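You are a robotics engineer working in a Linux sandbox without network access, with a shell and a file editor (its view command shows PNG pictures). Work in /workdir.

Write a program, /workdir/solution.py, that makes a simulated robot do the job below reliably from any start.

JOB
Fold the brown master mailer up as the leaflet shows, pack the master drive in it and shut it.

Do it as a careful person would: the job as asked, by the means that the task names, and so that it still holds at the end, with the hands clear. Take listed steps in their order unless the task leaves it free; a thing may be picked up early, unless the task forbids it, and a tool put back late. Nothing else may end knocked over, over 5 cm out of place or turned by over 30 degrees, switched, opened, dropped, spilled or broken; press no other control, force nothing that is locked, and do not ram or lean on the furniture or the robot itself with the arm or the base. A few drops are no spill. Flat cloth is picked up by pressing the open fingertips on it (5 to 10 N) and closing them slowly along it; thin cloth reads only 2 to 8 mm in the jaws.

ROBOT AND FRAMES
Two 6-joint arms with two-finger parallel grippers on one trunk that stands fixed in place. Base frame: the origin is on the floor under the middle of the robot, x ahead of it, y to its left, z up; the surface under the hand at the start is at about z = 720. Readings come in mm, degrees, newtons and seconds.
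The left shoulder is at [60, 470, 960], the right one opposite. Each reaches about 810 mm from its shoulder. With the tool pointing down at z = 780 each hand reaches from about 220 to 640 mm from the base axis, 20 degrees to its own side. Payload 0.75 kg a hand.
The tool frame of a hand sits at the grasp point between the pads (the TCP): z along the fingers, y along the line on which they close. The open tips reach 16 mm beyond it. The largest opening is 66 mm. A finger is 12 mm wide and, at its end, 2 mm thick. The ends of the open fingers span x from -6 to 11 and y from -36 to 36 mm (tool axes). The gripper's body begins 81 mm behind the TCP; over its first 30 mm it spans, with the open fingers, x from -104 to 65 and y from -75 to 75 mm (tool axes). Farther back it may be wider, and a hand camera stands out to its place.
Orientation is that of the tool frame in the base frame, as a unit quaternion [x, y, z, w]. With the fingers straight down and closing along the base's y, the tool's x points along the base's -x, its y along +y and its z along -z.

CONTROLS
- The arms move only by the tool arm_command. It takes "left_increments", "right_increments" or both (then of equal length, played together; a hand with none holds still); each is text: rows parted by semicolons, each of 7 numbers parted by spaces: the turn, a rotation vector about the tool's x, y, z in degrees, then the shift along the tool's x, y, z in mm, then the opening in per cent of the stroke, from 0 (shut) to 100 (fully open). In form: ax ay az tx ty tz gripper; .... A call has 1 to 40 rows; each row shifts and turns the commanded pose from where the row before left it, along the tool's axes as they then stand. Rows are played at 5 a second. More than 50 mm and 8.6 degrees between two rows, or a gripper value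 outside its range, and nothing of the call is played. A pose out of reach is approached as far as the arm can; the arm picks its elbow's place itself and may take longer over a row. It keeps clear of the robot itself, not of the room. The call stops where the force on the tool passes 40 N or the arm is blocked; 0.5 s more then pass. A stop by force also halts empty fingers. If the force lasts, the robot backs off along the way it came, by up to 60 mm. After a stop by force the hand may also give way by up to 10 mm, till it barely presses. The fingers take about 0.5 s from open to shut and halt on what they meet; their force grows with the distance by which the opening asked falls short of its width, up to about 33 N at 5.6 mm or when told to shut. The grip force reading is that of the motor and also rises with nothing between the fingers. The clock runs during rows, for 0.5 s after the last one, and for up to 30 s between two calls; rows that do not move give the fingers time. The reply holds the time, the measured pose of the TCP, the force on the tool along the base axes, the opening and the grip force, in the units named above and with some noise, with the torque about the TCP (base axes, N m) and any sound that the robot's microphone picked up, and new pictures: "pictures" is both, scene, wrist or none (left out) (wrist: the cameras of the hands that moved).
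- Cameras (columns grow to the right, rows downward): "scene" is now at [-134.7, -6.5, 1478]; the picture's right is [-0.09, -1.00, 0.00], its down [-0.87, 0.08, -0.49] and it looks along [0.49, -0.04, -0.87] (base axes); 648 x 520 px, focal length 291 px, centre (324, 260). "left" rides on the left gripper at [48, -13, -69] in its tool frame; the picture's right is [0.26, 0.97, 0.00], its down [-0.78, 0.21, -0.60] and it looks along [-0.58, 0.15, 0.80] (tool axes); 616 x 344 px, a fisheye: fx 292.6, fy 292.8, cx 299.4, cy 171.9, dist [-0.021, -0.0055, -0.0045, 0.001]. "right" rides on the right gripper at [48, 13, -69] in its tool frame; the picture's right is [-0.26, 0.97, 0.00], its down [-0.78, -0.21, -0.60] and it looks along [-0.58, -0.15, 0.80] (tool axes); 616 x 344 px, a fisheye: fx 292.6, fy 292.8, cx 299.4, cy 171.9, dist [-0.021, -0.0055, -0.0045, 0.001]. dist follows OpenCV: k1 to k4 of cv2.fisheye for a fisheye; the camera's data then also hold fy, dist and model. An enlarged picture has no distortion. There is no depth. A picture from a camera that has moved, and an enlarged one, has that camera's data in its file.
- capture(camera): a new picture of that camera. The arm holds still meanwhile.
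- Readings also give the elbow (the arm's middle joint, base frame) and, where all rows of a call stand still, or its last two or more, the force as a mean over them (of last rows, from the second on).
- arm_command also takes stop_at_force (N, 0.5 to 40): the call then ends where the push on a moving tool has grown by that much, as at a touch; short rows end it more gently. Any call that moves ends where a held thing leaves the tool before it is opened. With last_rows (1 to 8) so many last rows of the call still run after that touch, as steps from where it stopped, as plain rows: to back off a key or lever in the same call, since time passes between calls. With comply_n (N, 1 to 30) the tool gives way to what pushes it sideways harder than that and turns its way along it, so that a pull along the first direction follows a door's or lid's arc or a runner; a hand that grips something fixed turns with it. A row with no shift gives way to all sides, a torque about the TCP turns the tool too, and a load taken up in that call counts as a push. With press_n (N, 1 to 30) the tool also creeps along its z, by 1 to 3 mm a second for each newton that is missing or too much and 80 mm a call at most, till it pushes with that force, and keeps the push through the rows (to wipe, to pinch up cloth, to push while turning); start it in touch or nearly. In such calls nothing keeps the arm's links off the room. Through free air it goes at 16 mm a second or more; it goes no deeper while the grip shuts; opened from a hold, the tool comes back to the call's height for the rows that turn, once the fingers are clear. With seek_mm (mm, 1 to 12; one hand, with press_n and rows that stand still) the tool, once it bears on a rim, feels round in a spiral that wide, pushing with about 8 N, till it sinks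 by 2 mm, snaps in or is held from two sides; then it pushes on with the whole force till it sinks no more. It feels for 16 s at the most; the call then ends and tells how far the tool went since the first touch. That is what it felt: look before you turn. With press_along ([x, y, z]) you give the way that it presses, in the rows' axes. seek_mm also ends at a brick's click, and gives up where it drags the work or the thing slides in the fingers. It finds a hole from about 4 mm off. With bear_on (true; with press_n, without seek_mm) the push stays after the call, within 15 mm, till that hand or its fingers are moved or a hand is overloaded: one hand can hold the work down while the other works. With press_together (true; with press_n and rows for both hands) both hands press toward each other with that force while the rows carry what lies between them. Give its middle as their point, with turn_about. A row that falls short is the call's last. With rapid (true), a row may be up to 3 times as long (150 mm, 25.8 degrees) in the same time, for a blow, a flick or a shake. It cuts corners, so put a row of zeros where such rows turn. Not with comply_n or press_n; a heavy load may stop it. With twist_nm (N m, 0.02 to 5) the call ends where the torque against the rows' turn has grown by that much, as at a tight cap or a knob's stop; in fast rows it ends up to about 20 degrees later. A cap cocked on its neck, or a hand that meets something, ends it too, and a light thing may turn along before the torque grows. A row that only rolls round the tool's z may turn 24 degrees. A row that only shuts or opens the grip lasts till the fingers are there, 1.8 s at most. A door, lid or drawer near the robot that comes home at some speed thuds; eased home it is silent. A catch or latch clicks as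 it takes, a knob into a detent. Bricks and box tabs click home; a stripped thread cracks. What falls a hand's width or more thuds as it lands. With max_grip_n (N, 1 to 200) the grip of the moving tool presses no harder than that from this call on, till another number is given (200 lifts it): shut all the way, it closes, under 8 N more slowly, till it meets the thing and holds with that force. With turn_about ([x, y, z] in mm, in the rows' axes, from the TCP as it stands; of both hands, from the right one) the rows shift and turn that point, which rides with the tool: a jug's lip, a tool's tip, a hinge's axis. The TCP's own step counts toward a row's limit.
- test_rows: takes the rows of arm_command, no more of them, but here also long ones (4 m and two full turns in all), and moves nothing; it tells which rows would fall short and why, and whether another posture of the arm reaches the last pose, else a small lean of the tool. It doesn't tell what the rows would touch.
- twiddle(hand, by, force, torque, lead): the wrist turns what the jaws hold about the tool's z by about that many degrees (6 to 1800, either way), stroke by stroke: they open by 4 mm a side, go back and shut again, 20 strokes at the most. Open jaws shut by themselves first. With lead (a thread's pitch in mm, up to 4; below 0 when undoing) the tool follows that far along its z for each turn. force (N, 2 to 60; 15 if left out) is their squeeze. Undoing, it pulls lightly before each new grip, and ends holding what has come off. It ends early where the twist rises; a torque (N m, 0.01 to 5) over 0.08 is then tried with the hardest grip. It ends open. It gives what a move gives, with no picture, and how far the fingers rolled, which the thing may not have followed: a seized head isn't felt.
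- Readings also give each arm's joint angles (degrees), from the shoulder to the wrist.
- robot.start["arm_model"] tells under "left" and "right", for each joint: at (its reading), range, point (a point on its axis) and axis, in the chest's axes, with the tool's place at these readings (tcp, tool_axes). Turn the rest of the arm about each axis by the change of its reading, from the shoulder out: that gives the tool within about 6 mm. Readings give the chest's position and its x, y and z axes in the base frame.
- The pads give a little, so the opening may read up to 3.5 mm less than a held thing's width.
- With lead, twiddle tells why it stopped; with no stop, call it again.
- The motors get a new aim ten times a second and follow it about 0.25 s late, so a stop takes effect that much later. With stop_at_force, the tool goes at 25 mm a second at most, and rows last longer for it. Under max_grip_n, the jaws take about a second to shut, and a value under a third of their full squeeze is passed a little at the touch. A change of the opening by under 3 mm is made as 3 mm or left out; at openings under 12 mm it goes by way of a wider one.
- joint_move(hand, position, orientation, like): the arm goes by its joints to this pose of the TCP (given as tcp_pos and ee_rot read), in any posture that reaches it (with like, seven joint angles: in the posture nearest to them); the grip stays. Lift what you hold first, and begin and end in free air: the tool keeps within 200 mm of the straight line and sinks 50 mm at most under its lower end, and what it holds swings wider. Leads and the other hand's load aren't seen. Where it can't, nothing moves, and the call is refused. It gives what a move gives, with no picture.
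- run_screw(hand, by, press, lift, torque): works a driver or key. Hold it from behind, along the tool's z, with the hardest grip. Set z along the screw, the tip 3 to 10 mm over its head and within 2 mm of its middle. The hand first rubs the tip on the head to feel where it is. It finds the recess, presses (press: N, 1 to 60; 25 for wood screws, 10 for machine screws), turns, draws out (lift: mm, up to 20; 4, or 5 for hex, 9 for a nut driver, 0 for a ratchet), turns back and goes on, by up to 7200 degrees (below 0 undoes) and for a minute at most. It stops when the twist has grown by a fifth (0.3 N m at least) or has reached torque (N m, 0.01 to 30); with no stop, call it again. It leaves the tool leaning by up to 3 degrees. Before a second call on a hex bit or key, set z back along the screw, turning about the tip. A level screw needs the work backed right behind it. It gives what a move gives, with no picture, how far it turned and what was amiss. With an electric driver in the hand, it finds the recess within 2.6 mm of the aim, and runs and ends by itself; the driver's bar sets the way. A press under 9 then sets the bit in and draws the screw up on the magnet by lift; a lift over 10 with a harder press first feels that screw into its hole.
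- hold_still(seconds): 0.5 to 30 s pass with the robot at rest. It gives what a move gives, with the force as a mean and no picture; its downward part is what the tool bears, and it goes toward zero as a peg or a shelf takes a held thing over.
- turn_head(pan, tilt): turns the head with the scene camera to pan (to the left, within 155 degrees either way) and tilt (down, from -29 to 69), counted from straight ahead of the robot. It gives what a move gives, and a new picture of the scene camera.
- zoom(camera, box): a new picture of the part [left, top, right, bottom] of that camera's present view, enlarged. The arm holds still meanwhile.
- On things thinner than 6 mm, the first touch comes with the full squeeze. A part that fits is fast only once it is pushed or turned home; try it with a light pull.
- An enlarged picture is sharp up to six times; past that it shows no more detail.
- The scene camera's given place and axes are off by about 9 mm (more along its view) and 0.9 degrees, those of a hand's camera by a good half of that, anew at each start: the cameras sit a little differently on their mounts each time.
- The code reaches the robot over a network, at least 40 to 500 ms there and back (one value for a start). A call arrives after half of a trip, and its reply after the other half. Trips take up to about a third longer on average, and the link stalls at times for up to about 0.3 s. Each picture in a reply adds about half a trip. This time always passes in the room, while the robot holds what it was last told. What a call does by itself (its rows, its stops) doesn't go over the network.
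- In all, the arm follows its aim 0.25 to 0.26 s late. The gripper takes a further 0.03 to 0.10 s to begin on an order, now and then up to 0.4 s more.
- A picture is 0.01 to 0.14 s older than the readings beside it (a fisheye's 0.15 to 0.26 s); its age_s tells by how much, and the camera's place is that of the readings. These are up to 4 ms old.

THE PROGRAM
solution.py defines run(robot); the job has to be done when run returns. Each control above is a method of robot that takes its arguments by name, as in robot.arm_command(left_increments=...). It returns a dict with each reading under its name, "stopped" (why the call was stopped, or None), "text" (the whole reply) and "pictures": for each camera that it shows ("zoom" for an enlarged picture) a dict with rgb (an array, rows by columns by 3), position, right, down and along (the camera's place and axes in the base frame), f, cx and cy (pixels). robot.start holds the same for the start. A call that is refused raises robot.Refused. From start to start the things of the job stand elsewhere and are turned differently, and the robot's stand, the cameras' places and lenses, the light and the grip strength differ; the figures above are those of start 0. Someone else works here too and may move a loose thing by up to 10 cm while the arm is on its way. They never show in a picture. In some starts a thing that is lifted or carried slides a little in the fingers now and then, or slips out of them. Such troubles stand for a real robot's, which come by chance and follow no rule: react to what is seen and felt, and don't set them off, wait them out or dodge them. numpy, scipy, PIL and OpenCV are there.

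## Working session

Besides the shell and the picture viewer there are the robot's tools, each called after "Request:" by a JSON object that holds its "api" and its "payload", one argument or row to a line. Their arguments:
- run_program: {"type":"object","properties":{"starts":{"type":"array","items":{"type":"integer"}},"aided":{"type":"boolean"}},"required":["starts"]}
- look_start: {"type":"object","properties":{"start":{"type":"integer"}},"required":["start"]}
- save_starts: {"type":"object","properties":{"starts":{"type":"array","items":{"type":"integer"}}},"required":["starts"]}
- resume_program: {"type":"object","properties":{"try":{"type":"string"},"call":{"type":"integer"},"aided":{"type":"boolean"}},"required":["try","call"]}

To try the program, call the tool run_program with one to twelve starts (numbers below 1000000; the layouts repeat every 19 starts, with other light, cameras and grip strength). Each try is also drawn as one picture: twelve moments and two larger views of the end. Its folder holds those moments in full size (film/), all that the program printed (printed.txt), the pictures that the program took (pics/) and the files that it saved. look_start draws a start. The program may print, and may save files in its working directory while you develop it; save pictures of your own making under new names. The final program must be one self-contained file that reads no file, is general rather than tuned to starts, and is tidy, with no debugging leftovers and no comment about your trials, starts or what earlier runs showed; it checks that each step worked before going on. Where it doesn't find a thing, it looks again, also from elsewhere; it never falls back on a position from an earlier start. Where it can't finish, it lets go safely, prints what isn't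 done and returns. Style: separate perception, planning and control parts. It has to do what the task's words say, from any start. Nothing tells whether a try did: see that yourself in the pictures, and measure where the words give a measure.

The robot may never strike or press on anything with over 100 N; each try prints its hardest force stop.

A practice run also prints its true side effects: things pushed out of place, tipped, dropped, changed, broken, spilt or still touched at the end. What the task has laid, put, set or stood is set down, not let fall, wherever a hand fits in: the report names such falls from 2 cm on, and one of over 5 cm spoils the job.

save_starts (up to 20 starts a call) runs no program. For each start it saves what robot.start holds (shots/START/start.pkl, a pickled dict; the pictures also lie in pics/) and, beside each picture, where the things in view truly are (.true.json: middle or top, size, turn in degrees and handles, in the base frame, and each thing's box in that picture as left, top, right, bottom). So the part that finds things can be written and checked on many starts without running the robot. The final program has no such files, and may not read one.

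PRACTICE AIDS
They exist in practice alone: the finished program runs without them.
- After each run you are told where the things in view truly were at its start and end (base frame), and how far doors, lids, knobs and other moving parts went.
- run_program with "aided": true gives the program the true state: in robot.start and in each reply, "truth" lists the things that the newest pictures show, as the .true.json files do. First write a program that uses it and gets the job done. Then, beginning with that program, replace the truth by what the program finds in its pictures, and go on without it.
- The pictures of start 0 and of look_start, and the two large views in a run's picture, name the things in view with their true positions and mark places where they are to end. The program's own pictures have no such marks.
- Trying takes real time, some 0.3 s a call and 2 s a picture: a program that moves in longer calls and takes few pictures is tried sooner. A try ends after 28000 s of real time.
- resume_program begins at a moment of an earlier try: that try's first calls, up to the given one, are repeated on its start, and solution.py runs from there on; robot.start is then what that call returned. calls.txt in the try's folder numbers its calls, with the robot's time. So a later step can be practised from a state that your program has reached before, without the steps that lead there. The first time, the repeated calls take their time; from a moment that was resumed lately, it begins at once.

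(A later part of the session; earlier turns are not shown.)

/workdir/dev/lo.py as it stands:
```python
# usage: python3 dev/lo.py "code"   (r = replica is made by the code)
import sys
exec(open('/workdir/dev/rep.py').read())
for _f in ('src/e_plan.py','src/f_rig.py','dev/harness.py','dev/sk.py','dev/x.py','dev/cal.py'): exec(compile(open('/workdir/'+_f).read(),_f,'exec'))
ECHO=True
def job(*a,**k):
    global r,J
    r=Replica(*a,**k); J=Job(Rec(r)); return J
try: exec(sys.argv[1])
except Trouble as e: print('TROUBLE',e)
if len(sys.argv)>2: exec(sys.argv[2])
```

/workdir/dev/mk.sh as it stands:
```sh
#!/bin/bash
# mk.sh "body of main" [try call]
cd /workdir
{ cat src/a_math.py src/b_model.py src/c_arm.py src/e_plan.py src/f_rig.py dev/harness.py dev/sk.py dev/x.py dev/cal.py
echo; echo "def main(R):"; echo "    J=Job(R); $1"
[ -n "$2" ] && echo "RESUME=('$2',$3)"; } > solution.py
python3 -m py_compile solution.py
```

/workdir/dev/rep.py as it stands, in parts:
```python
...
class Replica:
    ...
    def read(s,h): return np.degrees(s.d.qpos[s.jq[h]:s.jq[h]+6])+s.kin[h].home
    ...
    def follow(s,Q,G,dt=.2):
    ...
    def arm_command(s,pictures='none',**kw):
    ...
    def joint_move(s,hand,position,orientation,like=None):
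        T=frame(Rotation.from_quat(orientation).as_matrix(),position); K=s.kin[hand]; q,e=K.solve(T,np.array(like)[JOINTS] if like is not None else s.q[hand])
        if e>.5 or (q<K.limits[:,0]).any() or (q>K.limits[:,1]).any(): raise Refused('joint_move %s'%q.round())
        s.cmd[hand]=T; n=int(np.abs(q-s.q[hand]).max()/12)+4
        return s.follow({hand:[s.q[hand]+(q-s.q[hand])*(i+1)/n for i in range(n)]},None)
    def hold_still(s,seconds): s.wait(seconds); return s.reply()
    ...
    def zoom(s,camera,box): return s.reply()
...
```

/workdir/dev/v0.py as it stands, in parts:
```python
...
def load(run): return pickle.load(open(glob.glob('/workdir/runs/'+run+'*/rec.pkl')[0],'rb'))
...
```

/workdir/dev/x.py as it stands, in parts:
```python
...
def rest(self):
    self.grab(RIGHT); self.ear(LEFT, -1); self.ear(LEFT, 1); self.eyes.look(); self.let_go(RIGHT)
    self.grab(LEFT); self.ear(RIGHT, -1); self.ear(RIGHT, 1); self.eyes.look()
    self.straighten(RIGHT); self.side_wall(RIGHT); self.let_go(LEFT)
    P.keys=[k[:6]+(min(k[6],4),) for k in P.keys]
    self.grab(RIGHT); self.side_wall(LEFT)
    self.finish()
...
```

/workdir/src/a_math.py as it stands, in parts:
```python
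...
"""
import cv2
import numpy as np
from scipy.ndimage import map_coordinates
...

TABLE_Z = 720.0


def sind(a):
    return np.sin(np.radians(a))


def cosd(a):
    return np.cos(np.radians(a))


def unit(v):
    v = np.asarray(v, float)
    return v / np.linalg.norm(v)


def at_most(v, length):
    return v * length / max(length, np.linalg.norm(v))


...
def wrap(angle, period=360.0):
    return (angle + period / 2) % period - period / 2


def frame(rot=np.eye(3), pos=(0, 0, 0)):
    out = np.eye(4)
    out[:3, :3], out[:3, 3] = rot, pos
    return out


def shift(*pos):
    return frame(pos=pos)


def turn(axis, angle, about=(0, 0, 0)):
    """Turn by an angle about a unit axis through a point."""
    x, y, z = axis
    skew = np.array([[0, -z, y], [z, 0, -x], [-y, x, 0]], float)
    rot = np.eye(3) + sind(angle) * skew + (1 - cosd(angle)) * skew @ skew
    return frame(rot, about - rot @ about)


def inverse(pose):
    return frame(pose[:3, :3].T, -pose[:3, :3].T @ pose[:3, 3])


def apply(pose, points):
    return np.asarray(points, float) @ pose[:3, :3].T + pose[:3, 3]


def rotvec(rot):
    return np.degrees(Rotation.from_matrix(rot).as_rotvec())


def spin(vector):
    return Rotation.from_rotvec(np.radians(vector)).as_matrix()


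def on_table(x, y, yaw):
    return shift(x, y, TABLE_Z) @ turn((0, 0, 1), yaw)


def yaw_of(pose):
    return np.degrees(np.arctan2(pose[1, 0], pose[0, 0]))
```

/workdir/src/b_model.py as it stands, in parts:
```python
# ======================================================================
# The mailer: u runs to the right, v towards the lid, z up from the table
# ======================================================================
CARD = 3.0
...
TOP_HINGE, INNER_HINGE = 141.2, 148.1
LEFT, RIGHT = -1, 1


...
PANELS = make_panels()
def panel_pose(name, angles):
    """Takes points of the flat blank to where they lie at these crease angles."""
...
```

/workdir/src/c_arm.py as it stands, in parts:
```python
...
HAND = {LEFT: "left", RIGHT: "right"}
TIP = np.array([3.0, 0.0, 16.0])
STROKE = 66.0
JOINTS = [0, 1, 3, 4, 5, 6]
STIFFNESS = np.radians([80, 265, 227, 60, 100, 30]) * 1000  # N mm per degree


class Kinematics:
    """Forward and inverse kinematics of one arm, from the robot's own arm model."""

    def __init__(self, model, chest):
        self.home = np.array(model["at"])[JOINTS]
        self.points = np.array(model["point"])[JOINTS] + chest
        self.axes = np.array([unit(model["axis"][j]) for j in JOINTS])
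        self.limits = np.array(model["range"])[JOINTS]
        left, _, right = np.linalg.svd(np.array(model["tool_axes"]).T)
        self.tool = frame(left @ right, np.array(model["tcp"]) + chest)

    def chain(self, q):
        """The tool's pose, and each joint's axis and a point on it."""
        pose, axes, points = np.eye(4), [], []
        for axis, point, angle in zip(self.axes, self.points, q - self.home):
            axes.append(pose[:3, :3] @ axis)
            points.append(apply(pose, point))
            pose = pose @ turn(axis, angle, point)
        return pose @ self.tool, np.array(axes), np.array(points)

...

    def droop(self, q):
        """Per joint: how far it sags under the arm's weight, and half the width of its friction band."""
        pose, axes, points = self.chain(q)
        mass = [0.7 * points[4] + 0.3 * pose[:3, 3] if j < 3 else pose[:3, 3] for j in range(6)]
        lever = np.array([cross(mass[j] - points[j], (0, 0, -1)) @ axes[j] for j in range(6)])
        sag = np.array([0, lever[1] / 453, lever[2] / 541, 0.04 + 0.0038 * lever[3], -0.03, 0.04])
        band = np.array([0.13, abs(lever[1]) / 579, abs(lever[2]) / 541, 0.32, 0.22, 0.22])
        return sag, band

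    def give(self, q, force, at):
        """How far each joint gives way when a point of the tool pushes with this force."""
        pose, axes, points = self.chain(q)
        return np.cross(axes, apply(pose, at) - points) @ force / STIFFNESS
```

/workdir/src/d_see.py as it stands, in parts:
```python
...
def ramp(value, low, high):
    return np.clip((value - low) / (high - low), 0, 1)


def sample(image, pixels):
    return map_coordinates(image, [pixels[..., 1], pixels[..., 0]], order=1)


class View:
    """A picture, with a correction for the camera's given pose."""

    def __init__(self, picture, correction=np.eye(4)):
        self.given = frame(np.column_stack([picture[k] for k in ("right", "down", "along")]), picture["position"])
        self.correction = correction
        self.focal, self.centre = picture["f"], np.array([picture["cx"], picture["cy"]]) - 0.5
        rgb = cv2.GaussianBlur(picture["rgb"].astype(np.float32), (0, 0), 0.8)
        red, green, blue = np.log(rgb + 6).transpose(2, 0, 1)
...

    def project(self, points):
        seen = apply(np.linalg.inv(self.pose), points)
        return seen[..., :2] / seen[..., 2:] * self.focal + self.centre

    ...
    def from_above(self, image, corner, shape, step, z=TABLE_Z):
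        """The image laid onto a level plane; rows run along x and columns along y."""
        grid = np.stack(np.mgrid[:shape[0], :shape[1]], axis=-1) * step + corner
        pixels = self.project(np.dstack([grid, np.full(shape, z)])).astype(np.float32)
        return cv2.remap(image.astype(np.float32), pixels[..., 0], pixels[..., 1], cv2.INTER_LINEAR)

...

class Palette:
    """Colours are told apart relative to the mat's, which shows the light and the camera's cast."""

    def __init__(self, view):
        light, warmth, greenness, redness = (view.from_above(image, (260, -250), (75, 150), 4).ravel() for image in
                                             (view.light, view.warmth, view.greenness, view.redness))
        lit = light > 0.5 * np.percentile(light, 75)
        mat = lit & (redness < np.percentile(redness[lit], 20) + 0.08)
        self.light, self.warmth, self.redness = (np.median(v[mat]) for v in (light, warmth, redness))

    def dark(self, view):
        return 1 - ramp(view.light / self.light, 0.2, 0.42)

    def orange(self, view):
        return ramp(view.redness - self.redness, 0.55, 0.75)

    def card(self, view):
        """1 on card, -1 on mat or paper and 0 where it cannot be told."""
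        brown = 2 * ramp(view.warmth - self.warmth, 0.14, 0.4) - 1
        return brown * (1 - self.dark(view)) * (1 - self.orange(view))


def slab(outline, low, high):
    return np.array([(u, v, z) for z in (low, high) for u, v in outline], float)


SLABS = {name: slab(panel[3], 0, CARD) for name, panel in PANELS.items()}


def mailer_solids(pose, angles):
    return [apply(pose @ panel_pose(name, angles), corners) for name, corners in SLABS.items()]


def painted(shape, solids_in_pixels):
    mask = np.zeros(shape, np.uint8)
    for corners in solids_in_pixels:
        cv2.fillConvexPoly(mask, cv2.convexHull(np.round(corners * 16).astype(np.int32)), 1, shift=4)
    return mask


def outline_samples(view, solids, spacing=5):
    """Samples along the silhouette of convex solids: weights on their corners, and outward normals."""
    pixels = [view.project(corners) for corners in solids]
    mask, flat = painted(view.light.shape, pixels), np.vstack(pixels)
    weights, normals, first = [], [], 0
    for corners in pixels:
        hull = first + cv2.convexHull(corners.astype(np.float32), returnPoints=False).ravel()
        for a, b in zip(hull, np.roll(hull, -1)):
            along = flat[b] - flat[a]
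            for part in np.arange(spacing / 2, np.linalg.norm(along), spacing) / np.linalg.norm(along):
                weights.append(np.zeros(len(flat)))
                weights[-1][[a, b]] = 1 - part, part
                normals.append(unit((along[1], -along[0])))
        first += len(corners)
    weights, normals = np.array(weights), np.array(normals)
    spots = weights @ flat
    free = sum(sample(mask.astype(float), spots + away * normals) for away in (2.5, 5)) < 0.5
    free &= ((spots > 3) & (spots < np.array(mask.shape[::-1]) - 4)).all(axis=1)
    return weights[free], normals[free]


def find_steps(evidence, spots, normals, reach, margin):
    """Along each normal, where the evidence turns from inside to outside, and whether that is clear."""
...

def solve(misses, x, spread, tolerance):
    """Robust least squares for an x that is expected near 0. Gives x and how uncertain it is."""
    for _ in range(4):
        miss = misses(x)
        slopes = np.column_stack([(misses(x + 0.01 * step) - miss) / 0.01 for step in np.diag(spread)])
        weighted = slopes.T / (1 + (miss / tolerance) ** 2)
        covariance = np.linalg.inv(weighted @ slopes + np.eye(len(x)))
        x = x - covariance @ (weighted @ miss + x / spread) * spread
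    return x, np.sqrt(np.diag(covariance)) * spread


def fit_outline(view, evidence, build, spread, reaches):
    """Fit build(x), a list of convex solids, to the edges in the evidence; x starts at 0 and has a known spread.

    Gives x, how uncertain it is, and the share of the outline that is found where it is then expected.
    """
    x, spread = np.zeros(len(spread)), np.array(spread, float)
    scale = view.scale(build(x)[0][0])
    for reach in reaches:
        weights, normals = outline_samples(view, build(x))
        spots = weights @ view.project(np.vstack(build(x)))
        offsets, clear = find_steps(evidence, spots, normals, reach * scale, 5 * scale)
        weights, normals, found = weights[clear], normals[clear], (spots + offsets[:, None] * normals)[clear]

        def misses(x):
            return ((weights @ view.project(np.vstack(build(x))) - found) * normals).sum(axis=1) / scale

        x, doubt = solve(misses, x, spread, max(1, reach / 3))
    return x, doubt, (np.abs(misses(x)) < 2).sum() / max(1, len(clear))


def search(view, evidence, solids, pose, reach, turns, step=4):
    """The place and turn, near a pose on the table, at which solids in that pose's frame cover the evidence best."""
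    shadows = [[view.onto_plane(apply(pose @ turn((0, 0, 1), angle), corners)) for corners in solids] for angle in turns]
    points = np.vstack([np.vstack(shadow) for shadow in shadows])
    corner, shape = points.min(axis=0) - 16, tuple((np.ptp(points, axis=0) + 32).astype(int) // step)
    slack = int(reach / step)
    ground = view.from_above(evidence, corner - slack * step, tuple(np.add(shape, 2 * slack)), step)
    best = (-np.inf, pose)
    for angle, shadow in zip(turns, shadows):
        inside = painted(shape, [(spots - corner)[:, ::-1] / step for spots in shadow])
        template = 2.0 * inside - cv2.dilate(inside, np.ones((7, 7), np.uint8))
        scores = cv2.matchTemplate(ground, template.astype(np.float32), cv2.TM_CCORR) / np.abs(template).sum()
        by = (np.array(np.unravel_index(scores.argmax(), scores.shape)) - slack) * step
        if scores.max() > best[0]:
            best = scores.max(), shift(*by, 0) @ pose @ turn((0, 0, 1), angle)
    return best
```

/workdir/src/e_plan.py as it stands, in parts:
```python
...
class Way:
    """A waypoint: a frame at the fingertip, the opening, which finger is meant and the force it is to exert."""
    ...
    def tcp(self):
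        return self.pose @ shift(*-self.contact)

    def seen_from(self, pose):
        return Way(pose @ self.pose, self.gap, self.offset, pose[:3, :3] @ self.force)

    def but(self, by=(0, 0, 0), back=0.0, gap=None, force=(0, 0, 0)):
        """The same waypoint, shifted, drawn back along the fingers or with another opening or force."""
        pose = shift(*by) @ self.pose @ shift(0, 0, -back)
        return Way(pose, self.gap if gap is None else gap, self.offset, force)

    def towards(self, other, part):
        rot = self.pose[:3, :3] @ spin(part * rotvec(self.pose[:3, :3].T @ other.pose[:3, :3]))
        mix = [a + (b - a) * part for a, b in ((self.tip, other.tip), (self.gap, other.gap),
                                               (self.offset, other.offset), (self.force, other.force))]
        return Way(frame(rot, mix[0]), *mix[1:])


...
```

View /workdir/pics/u.png

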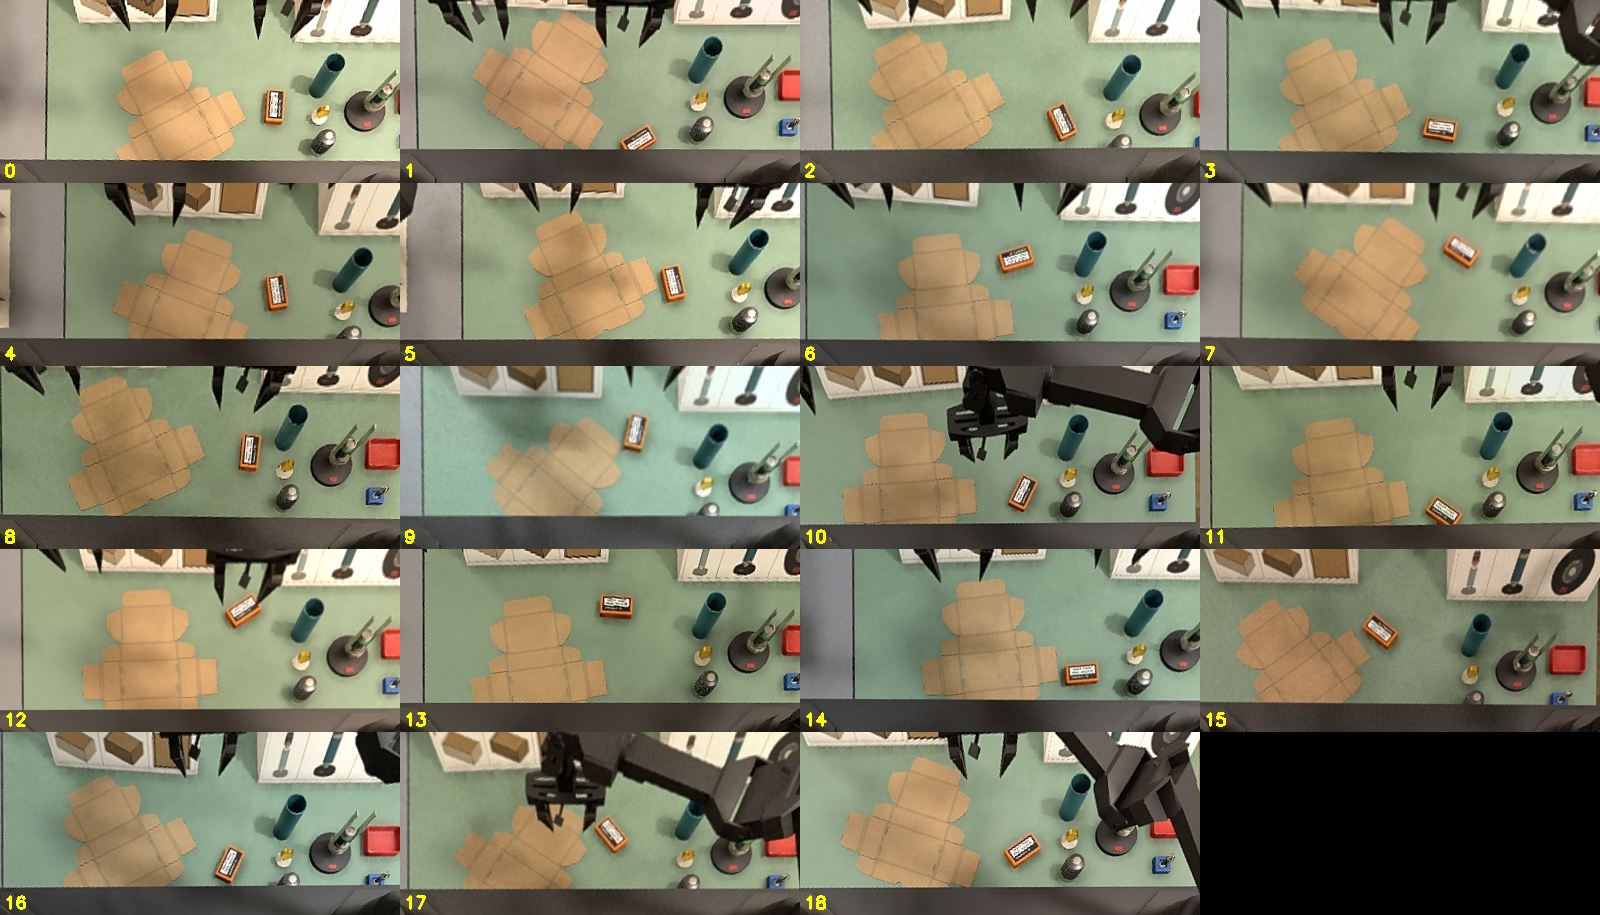

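```bash
cd /workdir; tail -28 runs/037*/out.txt | cut -c1-200; python3 - <<'E'
import pickle,glob
L=pickle.load(open(glob.glob('/workdir/runs/037*/rec.pkl')[0],'rb'))
print(L[130][2]['text']); print([ (k,type(v).__name__) for k,v in L[130][2].items()])
print([round(r[2].get('left_opening',-1),1) for r in L[15:35]]); print([round(r[2].get('right_opening',-1),1) for r in L[5:60]])
print([t for t in L[-1][2]['truth'] if 'drive' in t['name']])
E
```

```text
138 454 close lid=-36 |r 7 115 161 e 4 1 -4 F 4 -6 1 o0 
139 456 close lid=-27 |r 7 92 170 e 4 3 -4 F 4 -6 1 o8 
140 458 close B=91 lid=-16 tuck=71 |r 8 66 174 e 5 3 -2 F 5 -6 0 o18 
141 460 close lid=-8 tuck=80 |r 7 42 174 e 4 6 -1 F -5 5 -2 o28 
142 461 close (376 42 -90) lid=3 tuck=88 |r 6 16 165 e 3 6 -1 F -6 5 -1 o40 
143 463 close (377 42 -90) lid=16 |r 4 -11 152 e 1 1 1 F 6 -6 -2 o46 
144 465 close lid=29 tuck=92 |r 4 -31 133 e 1 0 -0 F 4 -4 -1 o50 
145 467 close (377 43 -90) lid=39 tuck=94 |r 4 -44 115 e 1 1 1 F 4 -3 -0 o54 
146 468 close lid=43 |r 4 -49 106 e 1 1 3 F 4 -3 -2 o58 
147 0 zoom 
148 473 close |l -169 70 90 e 0 -1 0 F 2 4 -0 o0 
149 476 close tuck=93 |l 1 79 8 e 0 -2 -2 F 1 3 -1 o0 
150 478 close |l 1 68 -0 e 0 -1 -3 F 1 0 -18 o0 
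151 0 zoom 
152 480 close (382 42 -89) lid=50 tuck=117 |r 3 -39 92 e 2 4 0 F 5 0 -2 o44 
153 481 close |r 4 -39 92 e 3 4 -0 F 4 -1 -1 o44 
154 483 close (383 41 -87) lid=59 |r 3 -43 75 e 5 6 -0 F 4 0 -1 o44 
155 485 close lid=70 |r 3 -45 58 e 5 8 -1 F 2 1 -5 o44 
156 0 zoom 
157 488 close (377 41 -87) lid=77 tuck=100 |r 6 -3 68 e 6 2 -8 F -4 2 -2 o64 
158 489 close (376 42 -87) lid=83 tuck=96 |r 6 -4 61 e 6 2 -8 F -2 2 -4 o64 
159 491 close lid=91 tuck=88 |r 6 -5 53 e 6 2 -6 F -6 4 -11 o65 
160 496 hold 
161 497 close |r 3 -4 65 e 2 3 2 F 2 -1 2 o66 
162 502 close |l -167 75 112 e 0 0 -1 F -2 -4 2 o0 |r 171 -14 148 e 0 0 -0 F 3 -2 1 o66 
163 507 hold 
164 0 capt 
165 0 zoom 
time: 428.1
left_tcp_pos: [351.3, 238.9, 865.0]
left_ee_rot: [0.002, 0.965, -0.26, -0.002]
left_wrist_force: [-0.7, -0.1, 0.8]
left_wrist_torque: [0.07, -0.03, -0.02]
left_opening: 0.0
left_grasp_force: 22.7
left_joint angles: [24.1, 8.9, 0.0, 125.3, 43.9, 41.6, -8.7]
left_elbow: [156.2, 427.2, 1247.1]
right_tcp_pos: [367.5, -135.0, 832.5]
right_ee_rot: [0.706, 0.701, 0.069, -0.075]
right_wrist_force: [4.1, 3.5, -2.3]
right_wrist_torque: [-0.08, 0.05, 0.03]
right_opening: 49.5
right_grasp_force: 26.5
right_joint angles: [43.6, 25.7, 0.0, 100.2, 12.1, 46.8, 126.3]
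right_elbow: [192.9, -343.0, 1204.0]
right joints allow a turn about the tool's z of: [50.0, -300.0]
chest position: [0.0, -0.1, 959.9]
chest axes: [[1.0, 0.0, 0.0], [0.0, 1.0, 0.0], [0.0, 0.0, 1.0]]
head pan, tilt: [-12.7, 47.7]
[('stopped', 'NoneType'), ('text', 'str'), ('time', 'float'), ('left_tcp_pos', 'list'), ('left_ee_rot', 'list'), ('left_wrist_force', 'list'), ('left_wrist_torque', 'list'), ('left_opening', 'float'), ('left_grasp_force', 'float'), ('left_joint angles', 'list'), ('left_elbow', 'list'), ('right_tcp_pos', 'list'), ('right_ee_rot', 'list'), ('right_wrist_force', 'list'), ('right_wrist_torque', 'list'), ('right_opening', 'float'), ('right_grasp_force', 'float'), ('right_joint angles', 'list'), ('right_elbow', 'list'), ("right joints allow a turn about the tool's z of", 'list'), ('chest position', 'list'), ('chest axes', 'list'), ('head pan, tilt', 'list'), ('truth', 'list'), ('pictures', 'dict')]
[66.0, 2.1, 1.8, 1.8, 1.8, 1.8, 1.8, 2.7, 2.7, -1, 1.8, 1.8, 1.8, 1.8, 1.8, 1.8, -1, 1.8, 39.9, 39.9]
[0.0, 0.0, 0.0, 0.0, 0.0, 0.0, 0.0, 0.0, 0.0, 0.0, 0.0, 0.0, 0.0, 0.0, 0.0, 0.0, 0.0, 0.0, 0.0, -1, 0.0, 0.0, 0.0, 0.0, 0.0, 0.0, -1, 0.0, 0.0, 0.0, 0.0, -1, 0.0, 0.0, 0.0, 0.0, 0.0, 0.0, 0.0, -1, 0.0, 0.0, -1, 39.9, 2.1, 2.1, 2.1, 2.1, 2.1, 2.1, 2.1, -1, 36.3, 0.0, 0.0]
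[{'name': 'master drive', 'centre': [378.0, 49.0, 733.0], 'size': [96.0, 54.0, 21.0], 'yaw': 93.0, 'tilt': 0, 'foot_top_z': [723.0, 744.0]}]
```

```bash
cd /workdir; mkdir -p old && cp -r src old/src1 && cp dev/harness.py dev/lo.py dev/mk.sh old/
python3 - <<'E'
import re
p='/workdir/src/a_math.py'; s=open(p).read()
s=s.replace("import cv2\n","import copy\nimport itertools\n\nimport cv2\n")
s=s.replace("TABLE_Z = 720.0\n",'''TABLE_Z = 720.0
UP = np.array([0.0, 0.0, 1.0])
LEFT, RIGHT = -1, 1


class Trouble(Exception):
    """A step could not be done."""


def require(condition, problem):
    if not condition:
        raise Trouble(problem)


def steps(first, last, size):
    return np.linspace(first, last, max(1, int(np.ceil(abs(last - first) / size))) + 1)
''')
s=s.replace("turn((0, 0, 1), yaw)","turn(UP, yaw)")
s+='''

def part_way(start, goal, part):
    """A pose on the table, between two others."""
    x, y = start[:2, 3] + (goal[:2, 3] - start[:2, 3]) * part
    return on_table(x, y, yaw_of(start) + yaw_of(inverse(start) @ goal) * part)


def near(pose, other, distance, angle):
    between = inverse(pose) @ other
    return np.linalg.norm(between[:3, 3]) < distance and abs(yaw_of(between)) < angle


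def block(xs, ys, zs):
    return np.array(list(itertools.product(xs, ys, zs)), float)
'''
open(p,'w').write(s)
p='/workdir/src/b_model.py'; s=open(p).read()
s=s.replace("LEFT, RIGHT = -1, 1\n","FRONT, BACK = -1, 1\nEAR = {FRONT: \"front ear\", BACK: \"back ear\"}\nDRIVE = block((-48, 48), (-27, 27), (0, 21))\n")
s=s.replace("# The mailer: u runs","# The mailer and the drive: u runs")
s+='''

def slab(outline, low, high):
    return np.array([(u, v, z) for z in (low, high) for u, v in outline], float)


SLABS = {name: slab(panel[3], 0, CARD) for name, panel in PANELS.items()}


def mailer_solids(pose, angles):
    return [apply(pose @ panel_pose(name, angles), corners) for name, corners in SLABS.items()]
'''
open(p,'w').write(s)
p='/workdir/src/c_arm.py'; s=open(p).read()
s=s.replace('''* 1000  # N mm per degree
''','''* 1000  # N mm per degree
PLATFORM = block((60, 178), (-380, 380), (760, 833))
HAND_BODY = [block((-27, 27), (-76, 76), (-102, -72)), block((-30, 30), (-30, 30), (-230, -100)),
             block((-115, -25), (-24, 24), (-144, -97)), block((25, 66), (-22, 22), (-93, -62))]
FINGER_SECTIONS = [(16, (-2, 8), (0, 1.5)), (-20, (-15, 15.3), (4, 18)), (-75, (-26, 35), (5, 32))]


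def hand_solids(gap):
    """Convex parts of a hand in its tool frame; the first two are the fingertips."""
    return [np.vstack([block(xs, finger * (np.array(ys) + gap / 2), [z]) for z, xs, ys in FINGER_SECTIONS[i:i + 2]])
            for i in (0, 1) for finger in (1, -1)] + HAND_BODY
''')
s=s.replace('''    def chain(self, q):''','''    def corrected(self, offsets):
        """The same arm, with joints that truly stand by these angles beyond their readings."""
        arm = copy.copy(self)
        arm.home = self.home - offsets
        return arm

    def chain(self, q):''')
s=s.replace('''    def droop(self, q):''','''    def follow(self, goal, q):
        """Joint angles for a tool pose, next to q, and whether the arm can take them."""
        q, miss = self.solve(goal, q)
        low, high = self.limits.T
        return q, miss < 0.5 and q[2] > 8 and (q > low + 2).all() and (q < high - 2).all()

    def posture(self, goal):
        """Joint angles for a tool pose with the wrist bent down, and whether the arm can take them."""
        for roll in (0, 120, -120):
            q = self.solve(goal, (40, 35, 85, 20, 65, roll))[0]
            q, fits = self.follow(goal, np.r_[q[:5], wrap(q[5])])
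            if fits and q[4] > 0:
                return q, True
        return q, False

    def droop(self, q):''')
open(p,'w').write(s)
E
cat > src/f_rig.py <<'E'


# ======================================================================
# Control: the arms
# ======================================================================


class Arm:
    """Turns waypoints into rows, making up for the joints' offsets, sag, friction and softness."""

    def __init__(self, side, reading):
        self.name = HAND[side]
        self.nominal = Kinematics(reading["arm_model"][self.name], reading["chest position"][2] * UP)
        self.model = self.nominal
        self.rub = np.zeros(6)
        self.take_over(reading, STROKE)

    def joints(self, reading):
        pose = frame(Rotation.from_quat(reading[self.name + "_ee_rot"]).as_matrix(), reading[self.name + "_tcp_pos"])
        return self.nominal.solve(pose, np.array(reading[self.name + "_joint angles"])[JOINTS])[0]

    def take_over(self, reading, gap):
        """Go on from where the arm has come to rest."""
        self.q = self.joints(reading)
        self.command = self.nominal.chain(self.q)[0]
        self.way = Way(self.model.chain(self.q)[0] @ shift(*TIP), gap)

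    def correct(self, offsets):
        self.model = self.nominal.corrected(offsets)
        self.way.pose = self.model.chain(self.q)[0] @ shift(*self.way.contact)

    def solids(self, reading):
        """Convex parts that cover the hand and the forearm."""
        pose, _, points = self.model.chain(self.joints(reading))
        forearm = np.vstack([points[j] + block(*[(-40, 40)] * 3) for j in (2, 4)])
        return [apply(pose, part) for part in hand_solids(reading[self.name + "_opening"])] + [forearm]

    def spread(self, ways, speed):
        """Fill in waypoints, one for each row."""
        filled, last = [], self.way
        for goal in ways:
            length = max(np.linalg.norm(goal.tip - last.tip), np.linalg.norm(goal.tcp[:3, 3] - last.tcp[:3, 3]) / 2)
            angle = np.linalg.norm(rotvec(last.pose[:3, :3].T @ goal.pose[:3, :3]))
            count = int(np.ceil(max(5 * length / speed, angle / 6.5, np.linalg.norm(goal.force - last.force) / 3,
                                    abs(goal.gap - last.gap) / 22, 0.5)))
            filled += [last.towards(goal, (i + 1) / count) for i in range(count)]
            last = goal
        return filled

    def swing(self, goal):
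        """Waypoints of a move by the joints, for big turns of the wrist."""
        q, fits = self.model.posture(goal.tcp)
        require(fits, f"the {self.name} hand cannot reach {goal.tip.round()}")
        ways = []
        for part in steps(0, 1, 6 / max(6, np.abs(q - self.q).max()))[1:]:
            between = self.way.but().towards(goal, part)
            between.pose = self.model.chain(self.q + (q - self.q) * part)[0] @ shift(*between.contact)
            ways.append(between)
        return ways

    def rows(self, ways):
        rows = []
        for goal in ways:
            q, fits = self.model.follow(goal.tcp, self.q)
            require(fits, f"the {self.name} hand cannot reach {goal.tip.round()}")
            self.rub = np.clip(self.rub + (q - self.q) / 0.08, -1, 1)
            sag, band = self.model.droop(q)
            aim = self.nominal.chain(q - sag + band * self.rub + self.model.give(q, goal.force, goal.contact))[0]
            step = inverse(self.command) @ aim
            twist, move = at_most(rotvec(step[:3, :3]), 8.5), at_most(step[:3, 3], 49.5)
            rows.append([*twist, *move, np.clip(100 * goal.gap / STROKE, 0, 100)])
            self.q, self.way, self.command = q, goal, self.command @ frame(spin(twist), move)
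        return [" ".join(f"{value:.4f}" for value in row) for row in rows]


class Rig:
    """Both arms. Waypoints are given in a work frame, mostly the mailer's."""

    def __init__(self, robot):
        self.robot, self.reading = robot, robot.start
        self.arms = {side: Arm(side, robot.start) for side in HAND}
        self.work = np.eye(4)

    def anchor(self, side):
        """Make the commanded pose known, by a joint move to where the hand is."""
        arm = self.arms[side]
        arm.take_over(self.reading, arm.way.gap)
        self.reading = self.robot.joint_move(
            hand=arm.name, position=arm.command[:3, 3].tolist(), like=self.reading[arm.name + "_joint angles"],
            orientation=Rotation.from_matrix(arm.command[:3, :3]).as_quat().tolist())

    def joints(self, side):
        return self.arms[side].joints(self.reading)

    def solids(self):
        return [part for arm in self.arms.values() for part in arm.solids(self.reading)]

    def way(self, side):
        return self.arms[side].way.seen_from(inverse(self.work))

    def tip(self, side):
        arm = self.arms[side]
        return apply(inverse(self.work) @ arm.model.chain(self.joints(side))[0], arm.way.contact)

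    def opening(self, side):
        return self.reading[HAND[side] + "_opening"]

    def heard(self, sound):
        return sound in self.reading["text"]

    def wait(self, seconds):
        self.reading = self.robot.hold_still(seconds=seconds)

    def local(self, ways):
        return [w.seen_from(inverse(self.work)) for w in ways]

    def spread(self, side, ways, speed):
        return self.local(self.arms[side].spread([w.seen_from(self.work) for w in ways], speed))

    def go(self, side, *ways, speed=120):
        self.together({side: ways}, speed)

    def swing(self, goals):
        """Move by the joints, through free air."""
        self.together({side: self.local(self.arms[side].swing(goal.seen_from(self.work)))
                       for side, goal in goals.items()}, 200)

    def together(self, paths, speed=120):
        """Move along waypoints. Nothing moves unless all of them are within reach."""
        arms = {side: copy.copy(self.arms[side]) for side in paths}
        paths = {side: arms[side].spread([w.seen_from(self.work) for w in ways], speed) for side, ways in paths.items()}
        count = max(map(len, paths.values()))
        rows = {HAND[side] + "_increments": arms[side].rows(ways + ways[-1:] * (count - len(ways)))
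                for side, ways in paths.items()}
        self.arms.update(arms)
        for first in range(0, count, 40):
            part = {name: "; ".join(lines[first:first + 40]) for name, lines in rows.items()}
            self.reading = self.robot.arm_command(pictures="none", **part)
            stop = self.reading["stopped"] or ("out of reach" in self.reading["text"] and "out of reach")
            if stop:
                for side, arm in arms.items():
                    arm.way.gap = self.opening(side) if arm.way.gap else 0.0
                    self.anchor(side)
                raise Trouble(f"a move was stopped ({stop})")
E
python3 - <<'E'
p='/workdir/src/d_see.py'; s=open(p).read()
a=s.index("class View:"); b=s.index("    def project(self, points):")
s=s[:a]+'''def painted(shape, solids_in_pixels):
    mask = np.zeros(shape, np.uint8)
    for corners in solids_in_pixels:
        cv2.fillConvexPoly(mask, cv2.convexHull(np.round(corners * 16).astype(np.int32)), 1, shift=4)
    return mask


class View:
    """A picture. `mount` corrects the camera's given pose, and `screens` are solids that hide the work."""

    def __init__(self, picture, mount, screens=()):
        self.given = frame(np.column_stack([picture[k] for k in ("right", "down", "along")]), picture["position"])
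        self.pose = self.given @ mount
        self.focal, self.centre = picture["f"], np.array([picture["cx"], picture["cy"]]) - 0.5
        rgb = cv2.GaussianBlur(picture["rgb"].astype(np.float32), (0, 0), 0.8)
        red, green, blue = np.log(rgb + 6).transpose(2, 0, 1)
        self.light, self.warmth, self.redness = rgb.max(axis=2), red - blue, red - green
        hidden = painted(self.light.shape, map(self.project, screens))
        self.open = 1 - cv2.dilate(hidden, np.ones((int(self.focal / 100) + 1,) * 2, np.uint8))

'''+s[b:]
a=s.index("class Palette:"); b=s.index("def outline_samples(")
s=s[:a]+'''class Palette:
    """Colours are told apart relative to the mat's, which shows the light and the camera's cast.

    Evidence for a thing is an image with 1 on it, -1 beside it and 0 where that cannot be told.
    """

    def __init__(self, view):
        light, warmth, redness = (view.from_above(image, (260, -250), (75, 150), 4).ravel()
                                  for image in (view.light, view.warmth, view.redness))
        lit = light > 0.5 * np.percentile(light, 75)
        mat = lit & (redness < np.percentile(redness[lit], 20) + 0.08)
        self.light, self.warmth, self.redness = (np.median(v[mat]) for v in (light, warmth, redness))

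    def lit(self, view):
        return ramp(view.light / self.light, 0.2, 0.42)

    def vivid(self, view):
        return ramp(view.redness - self.redness, 0.55, 0.75)

    def card(self, view):
        brown = 2 * ramp(view.warmth - self.warmth, 0.14, 0.4) - 1
        return brown * self.lit(view) * (1 - self.vivid(view)) * view.open

    def drive(self, view):
        """The orange case; the label that it surrounds counts with it."""
        yellowness = view.warmth - view.redness - (self.warmth - self.redness)
        orange = (self.vivid(view) * ramp(yellowness, 0.05, 0.25)).astype(np.float32)
        size = int(view.focal / 16)
        filled = cv2.morphologyEx(orange, cv2.MORPH_CLOSE, cv2.getStructuringElement(cv2.MORPH_ELLIPSE, (size, size)))
        return (2 * filled - 1) * view.open


'''+s[b:]
s=s.replace("turn((0, 0, 1), angle)","turn(UP, angle)")
s=s.replace("def solve(misses, x, spread, tolerance):\n    \"\"\"Robust least squares for an x that is expected near 0. Gives x and how uncertain it is.\"\"\"",
            "def solve(misses, x, spread, tolerance):\n    \"\"\"Robust least squares for an x that is expected near 0.\"\"\"")
s=s.replace('''        covariance = np.linalg.inv(weighted @ slopes + np.eye(len(x)))
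        x = x - covariance @ (weighted @ miss + x / spread) * spread
    return x, np.sqrt(np.diag(covariance)) * spread
''','''        x = x - np.linalg.solve(weighted @ slopes + np.eye(len(x)), weighted @ miss + x / spread) * spread
    return x
''')
s=s.replace("Gives x, how uncertain it is, and the share of the outline that is found where it is then expected.","Gives x, and the share of the visible outline that is found where it is then expected.")
s=s.replace('''        offsets, clear = find_steps(''','''        visible = sample(view.open, spots) > 0
        offsets, clear = find_steps(''')
s=s.replace("x, doubt = solve(","x = solve(").replace("return x, doubt, (np.abs(misses(x)) < 2).sum() / max(1, len(clear))","return x, (np.abs(misses(x)) < 2.5).sum() / max(20, visible.sum())")
s=s.replace("    weights, normals = np.array(weights), np.array(normals)\n","    weights, normals = np.array(weights), np.array(normals)\n")
s+='''

def coverage(view, evidence, solids):
    """The evidence that solids cover, in square mm."""
    return (evidence * painted(evidence.shape, map(view.project, solids))).sum() / view.scale(solids[0][0]) ** 2


def nudged(pose, x):
    return pose @ shift(x[0], x[1], 0) @ turn(UP, x[2])


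def find_fingers(view, tool, reach):
    """Look for the dark tips of an open hand, near where `tool` puts them.

    For each that shows: a point in the tool frame, its pixel, and a weight for misses in pixels.
    """
    solids, scale = hand_solids(STROKE), view.scale(tool[:3, 3])
    weights, normals = outline_samples(view, [apply(tool, part) for part in solids], 2)
    points, light = weights @ np.vstack(solids), np.log(view.light + 8)
    shifts = block(*[steps(-reach * scale, reach * scale, reach / 24)] * 2, [0])[:, :2]
    found = []
    for finger in (0, 1):
        tip = (weights[:, 8 * finger:8 * finger + 8].sum(axis=1) > 0.5) & (points[:, 2] > -14)
        firmness = normals[tip].T @ normals[tip]
        if (points[tip, 2] > 10).sum() < 6 or np.linalg.eigvalsh(firmness)[0] < 3:
            continue
        spots, outward = view.project(apply(tool, points[tip])) + shifts[:, None], 1.5 * scale * normals[tip]
        contrast = sample(light, spots + outward) - sample(light, spots - outward)
        scores = np.clip(contrast, -0.2, 0.5).mean(axis=1)
        if scores.max() > 0.4:
            best = (scores + 0.1 * contrast.mean(axis=1)).argmax()
            point = points[tip].mean(axis=0)
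            found.append((point, view.project(apply(tool, point)) + shifts[best],
                          np.linalg.cholesky(3 * firmness / tip.sum()).T / scale))
    return found


class Calibration:
    """Finds the joints' offsets, and what is left of the camera's error, from sights of the fingers and touches."""

    SPREAD = np.array([1, 1, 1, 1.5, 1.5, 4] * 2 + [8, 8, 0.8, 3])

    def __init__(self, arms, camera):
        self.arms, self.camera = arms, camera
        self.x = np.zeros(len(self.SPREAD))
        self.sights, self.touches = [], []

    @staticmethod
    def offsets(x, side):
        return x[:6] if side == LEFT else x[6:12]

    def camera_move(self, x):
        return shift(*(x[15] * self.camera[:3, 2] + (x[12], x[13], 0))) @ turn(UP, x[14], BENCH[:3, 3])

    def tool(self, x, side, q):
        return self.arms[side].chain(q + self.offsets(x, side))[0]

    def tool_as_seen(self, x, side, q):
        return inverse(self.camera_move(x)) @ self.tool(x, side, q)

    def fit(self, reach):
        """Gives the fewest fingertips of one hand that agree with the result."""
        found = [(side, q, view, *finger) for side, q, view in self.sights
                 for finger in find_fingers(view, self.tool_as_seen(self.x, side, q), reach)]
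        tips = np.vstack(hand_solids(0)[:2])

        def sight_misses(x):
            return np.reshape([weight @ (view.project(apply(self.tool_as_seen(x, side, q), point)) - pixel)
                               for side, q, view, point, pixel, weight in found], (-1, 2))

        def misses(x):
            heights = [apply(self.tool(x, side, q), tips)[:, 2].min() - z for side, q, z in self.touches]
            return np.r_[sight_misses(x).ravel(), heights]

        for tolerance in (reach / 2, reach / 5, 2):
            self.x = solve(misses, self.x, self.SPREAD, tolerance)
        agreeing = [sight[0] for sight, miss in zip(found, sight_misses(self.x)) if np.linalg.norm(miss) < 3]
        return min(map(agreeing.count, HAND))


class Eyes:
    """Keeps the mailer's pose and crease angles up to date, and finds the drive."""

    def __init__(self, robot, screens):
        self.robot, self.screens = robot, screens
        self.mount = np.eye(4)
        self.whole = self.palette = self.pose = None
        self.angles = {name: 0.0 for name in PANELS if name != "base"}

    def turn_head(self, pan, tilt):
        self.whole = self.robot.turn_head(pan=pan, tilt=tilt)["pictures"]["scene"]

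    @property
    def camera(self):
        return View(self.whole, self.mount)

    def move_camera(self, move):
        given = self.camera.given
        self.mount = np.linalg.inv(given) @ move @ given @ self.mount

    def picture(self, point, width):
        """An enlarged picture round a point."""
        camera = self.camera
        size = np.array(camera.light.shape[::-1])
        half = np.minimum(camera.scale(point) * width / size[0], 1) * size / 2
        middle = np.clip(camera.project(point), half, size - half)
        reply = self.robot.zoom(camera="scene", box=np.r_[middle - half, middle + half].round().astype(int).tolist())
        return View(reply["pictures"]["zoom"], self.mount, [PLATFORM, *self.screens()])

    def overview(self):
        return self.picture(apply(BENCH, (0, 0, 0)), 950)

    def survey(self):
        """Find the flat blank. As it lies on the table, it also shows the camera's height and tilt."""
        view = self.overview()
        self.palette = Palette(view)
        flat = mailer_solids(np.eye(4), {})
        score, pose = search(view, self.palette.card(view), flat, shift(-50, 80, 0) @ BENCH, 260, range(-90, 91, 5))
        require(score > 0.3, "the flat mailer is not in sight")
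        middle = apply(pose, (0, 70, 0))
        view = self.picture(middle, 520)
        evidence = self.palette.card(view)
        pose = search(view, evidence, flat, pose, 20, range(-4, 5, 2))[1]

        def moved(x):
            return shift(*(middle + x[:3])) @ frame(spin(x[3:])) @ shift(*-middle) @ pose

        x, share = fit_outline(view, evidence, lambda x: mailer_solids(moved(x), {}),
                               [10, 10, 12, 0.7, 0.7, 2], (10, 6, 4, 3))
        require(share > 0.5, "the flat mailer is not clearly seen")
        camera = view.pose[:3, 3]
        level = frame(spin(-x[3:] * (1, 1, 0)))
        level[:3, 3] = camera - apply(level, camera)
        level = shift(0, 0, TABLE_Z - apply(level @ moved(x), (0, 70, 0))[2]) @ level
        self.move_camera(level)
        self.pose = on_table(*(level @ moved(x))[:2, 3], yaw_of(moved(x)))

    def look(self, expected=None):
        """Find the mailer again. `expected` names the creases that were just worked, and their likely angles."""
        expected = expected or {}
        angles = {**self.angles, **expected}
        pose, angles, share = self.track(self.pose, angles, expected)
        if share < 0.45:
            view = self.overview()
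            solids = mailer_solids(np.eye(4), {**self.angles, **expected})
            guess = search(view, self.palette.card(view), solids, self.pose, 160, range(-60, 61, 5))[1]
            pose, angles, share = self.track(guess, {**self.angles, **expected}, expected)
        require(share > 0.35, "the mailer is not clearly seen")
        self.pose, self.angles = pose, angles

    def track(self, pose, angles, worked):
        corners = np.vstack(mailer_solids(pose, angles) + mailer_solids(pose, self.angles))
        view = self.picture((corners.min(axis=0) + corners.max(axis=0)) / 2, 1.1 * np.ptp(corners, axis=0).max() + 90)
        evidence = self.palette.card(view)
        pose = search(view, evidence, mailer_solids(np.eye(4), angles), pose, 32, range(-9, 10, 3))[1]

        def done_by(part):
            return {name: old + (angles[name] - old) * part for name, old in self.angles.items()}

        part = max(steps(0, 1.2, 0.1) if worked else [1],
                   key=lambda p: coverage(view, evidence, mailer_solids(pose, done_by(p))) - 150 * abs(p - 1))
        guess = done_by(part)
        loose = {("outer", LEFT): 1.5, ("outer", RIGHT): 1.5, "back": 5, "lid": 5} if guess["back"] > 10 else {}
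        loose.update({name: 6 for name in worked})

        def bent(x):
            return {**guess, **{name: guess[name] + by for name, by in zip(loose, x[3:])}}

        x, share = fit_outline(view, evidence, lambda x: mailer_solids(nudged(pose, x), bent(x)),
                               [6, 6, 3, *loose.values()], (10, 6, 3))
        return nudged(pose, x), bent(x), share

    def drive_near(self, guess, height=0.0):
        """The drive's pose if it lies near a guess, at that height above the table."""
        view = self.picture(guess[:3, 3], 330)
        evidence, solid = self.palette.drive(view), DRIVE + height * UP
        pose = search(view, evidence, [solid], guess, 40, range(-30, 31, 6), 2)[1]
        x, share = fit_outline(view, evidence, lambda x: [apply(nudged(pose, x), solid)], [4, 4, 5], (6, 3))
        return nudged(pose, x) if share > 0.4 else None

    def find_drive(self):
        view = self.overview()
        guess = search(view, self.palette.drive(view), [DRIVE], shift(0, -80, 0) @ BENCH, 340, range(0, 180, 10))[1]
        pose = self.drive_near(guess)
        require(pose is not None, "the drive is not in sight")
        return pose
'''
open(p,'w').write(s)
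p='/workdir/src/c_arm.py'; s=open(p).read()
s=s.replace("PLATFORM = ","BENCH = on_table(380, 30, -90)  # the middle of the space that both hands reach, with axes like the mailer's\nPLATFORM = ")
open(p,'w').write(s)
E
```

```text
(no output)
```

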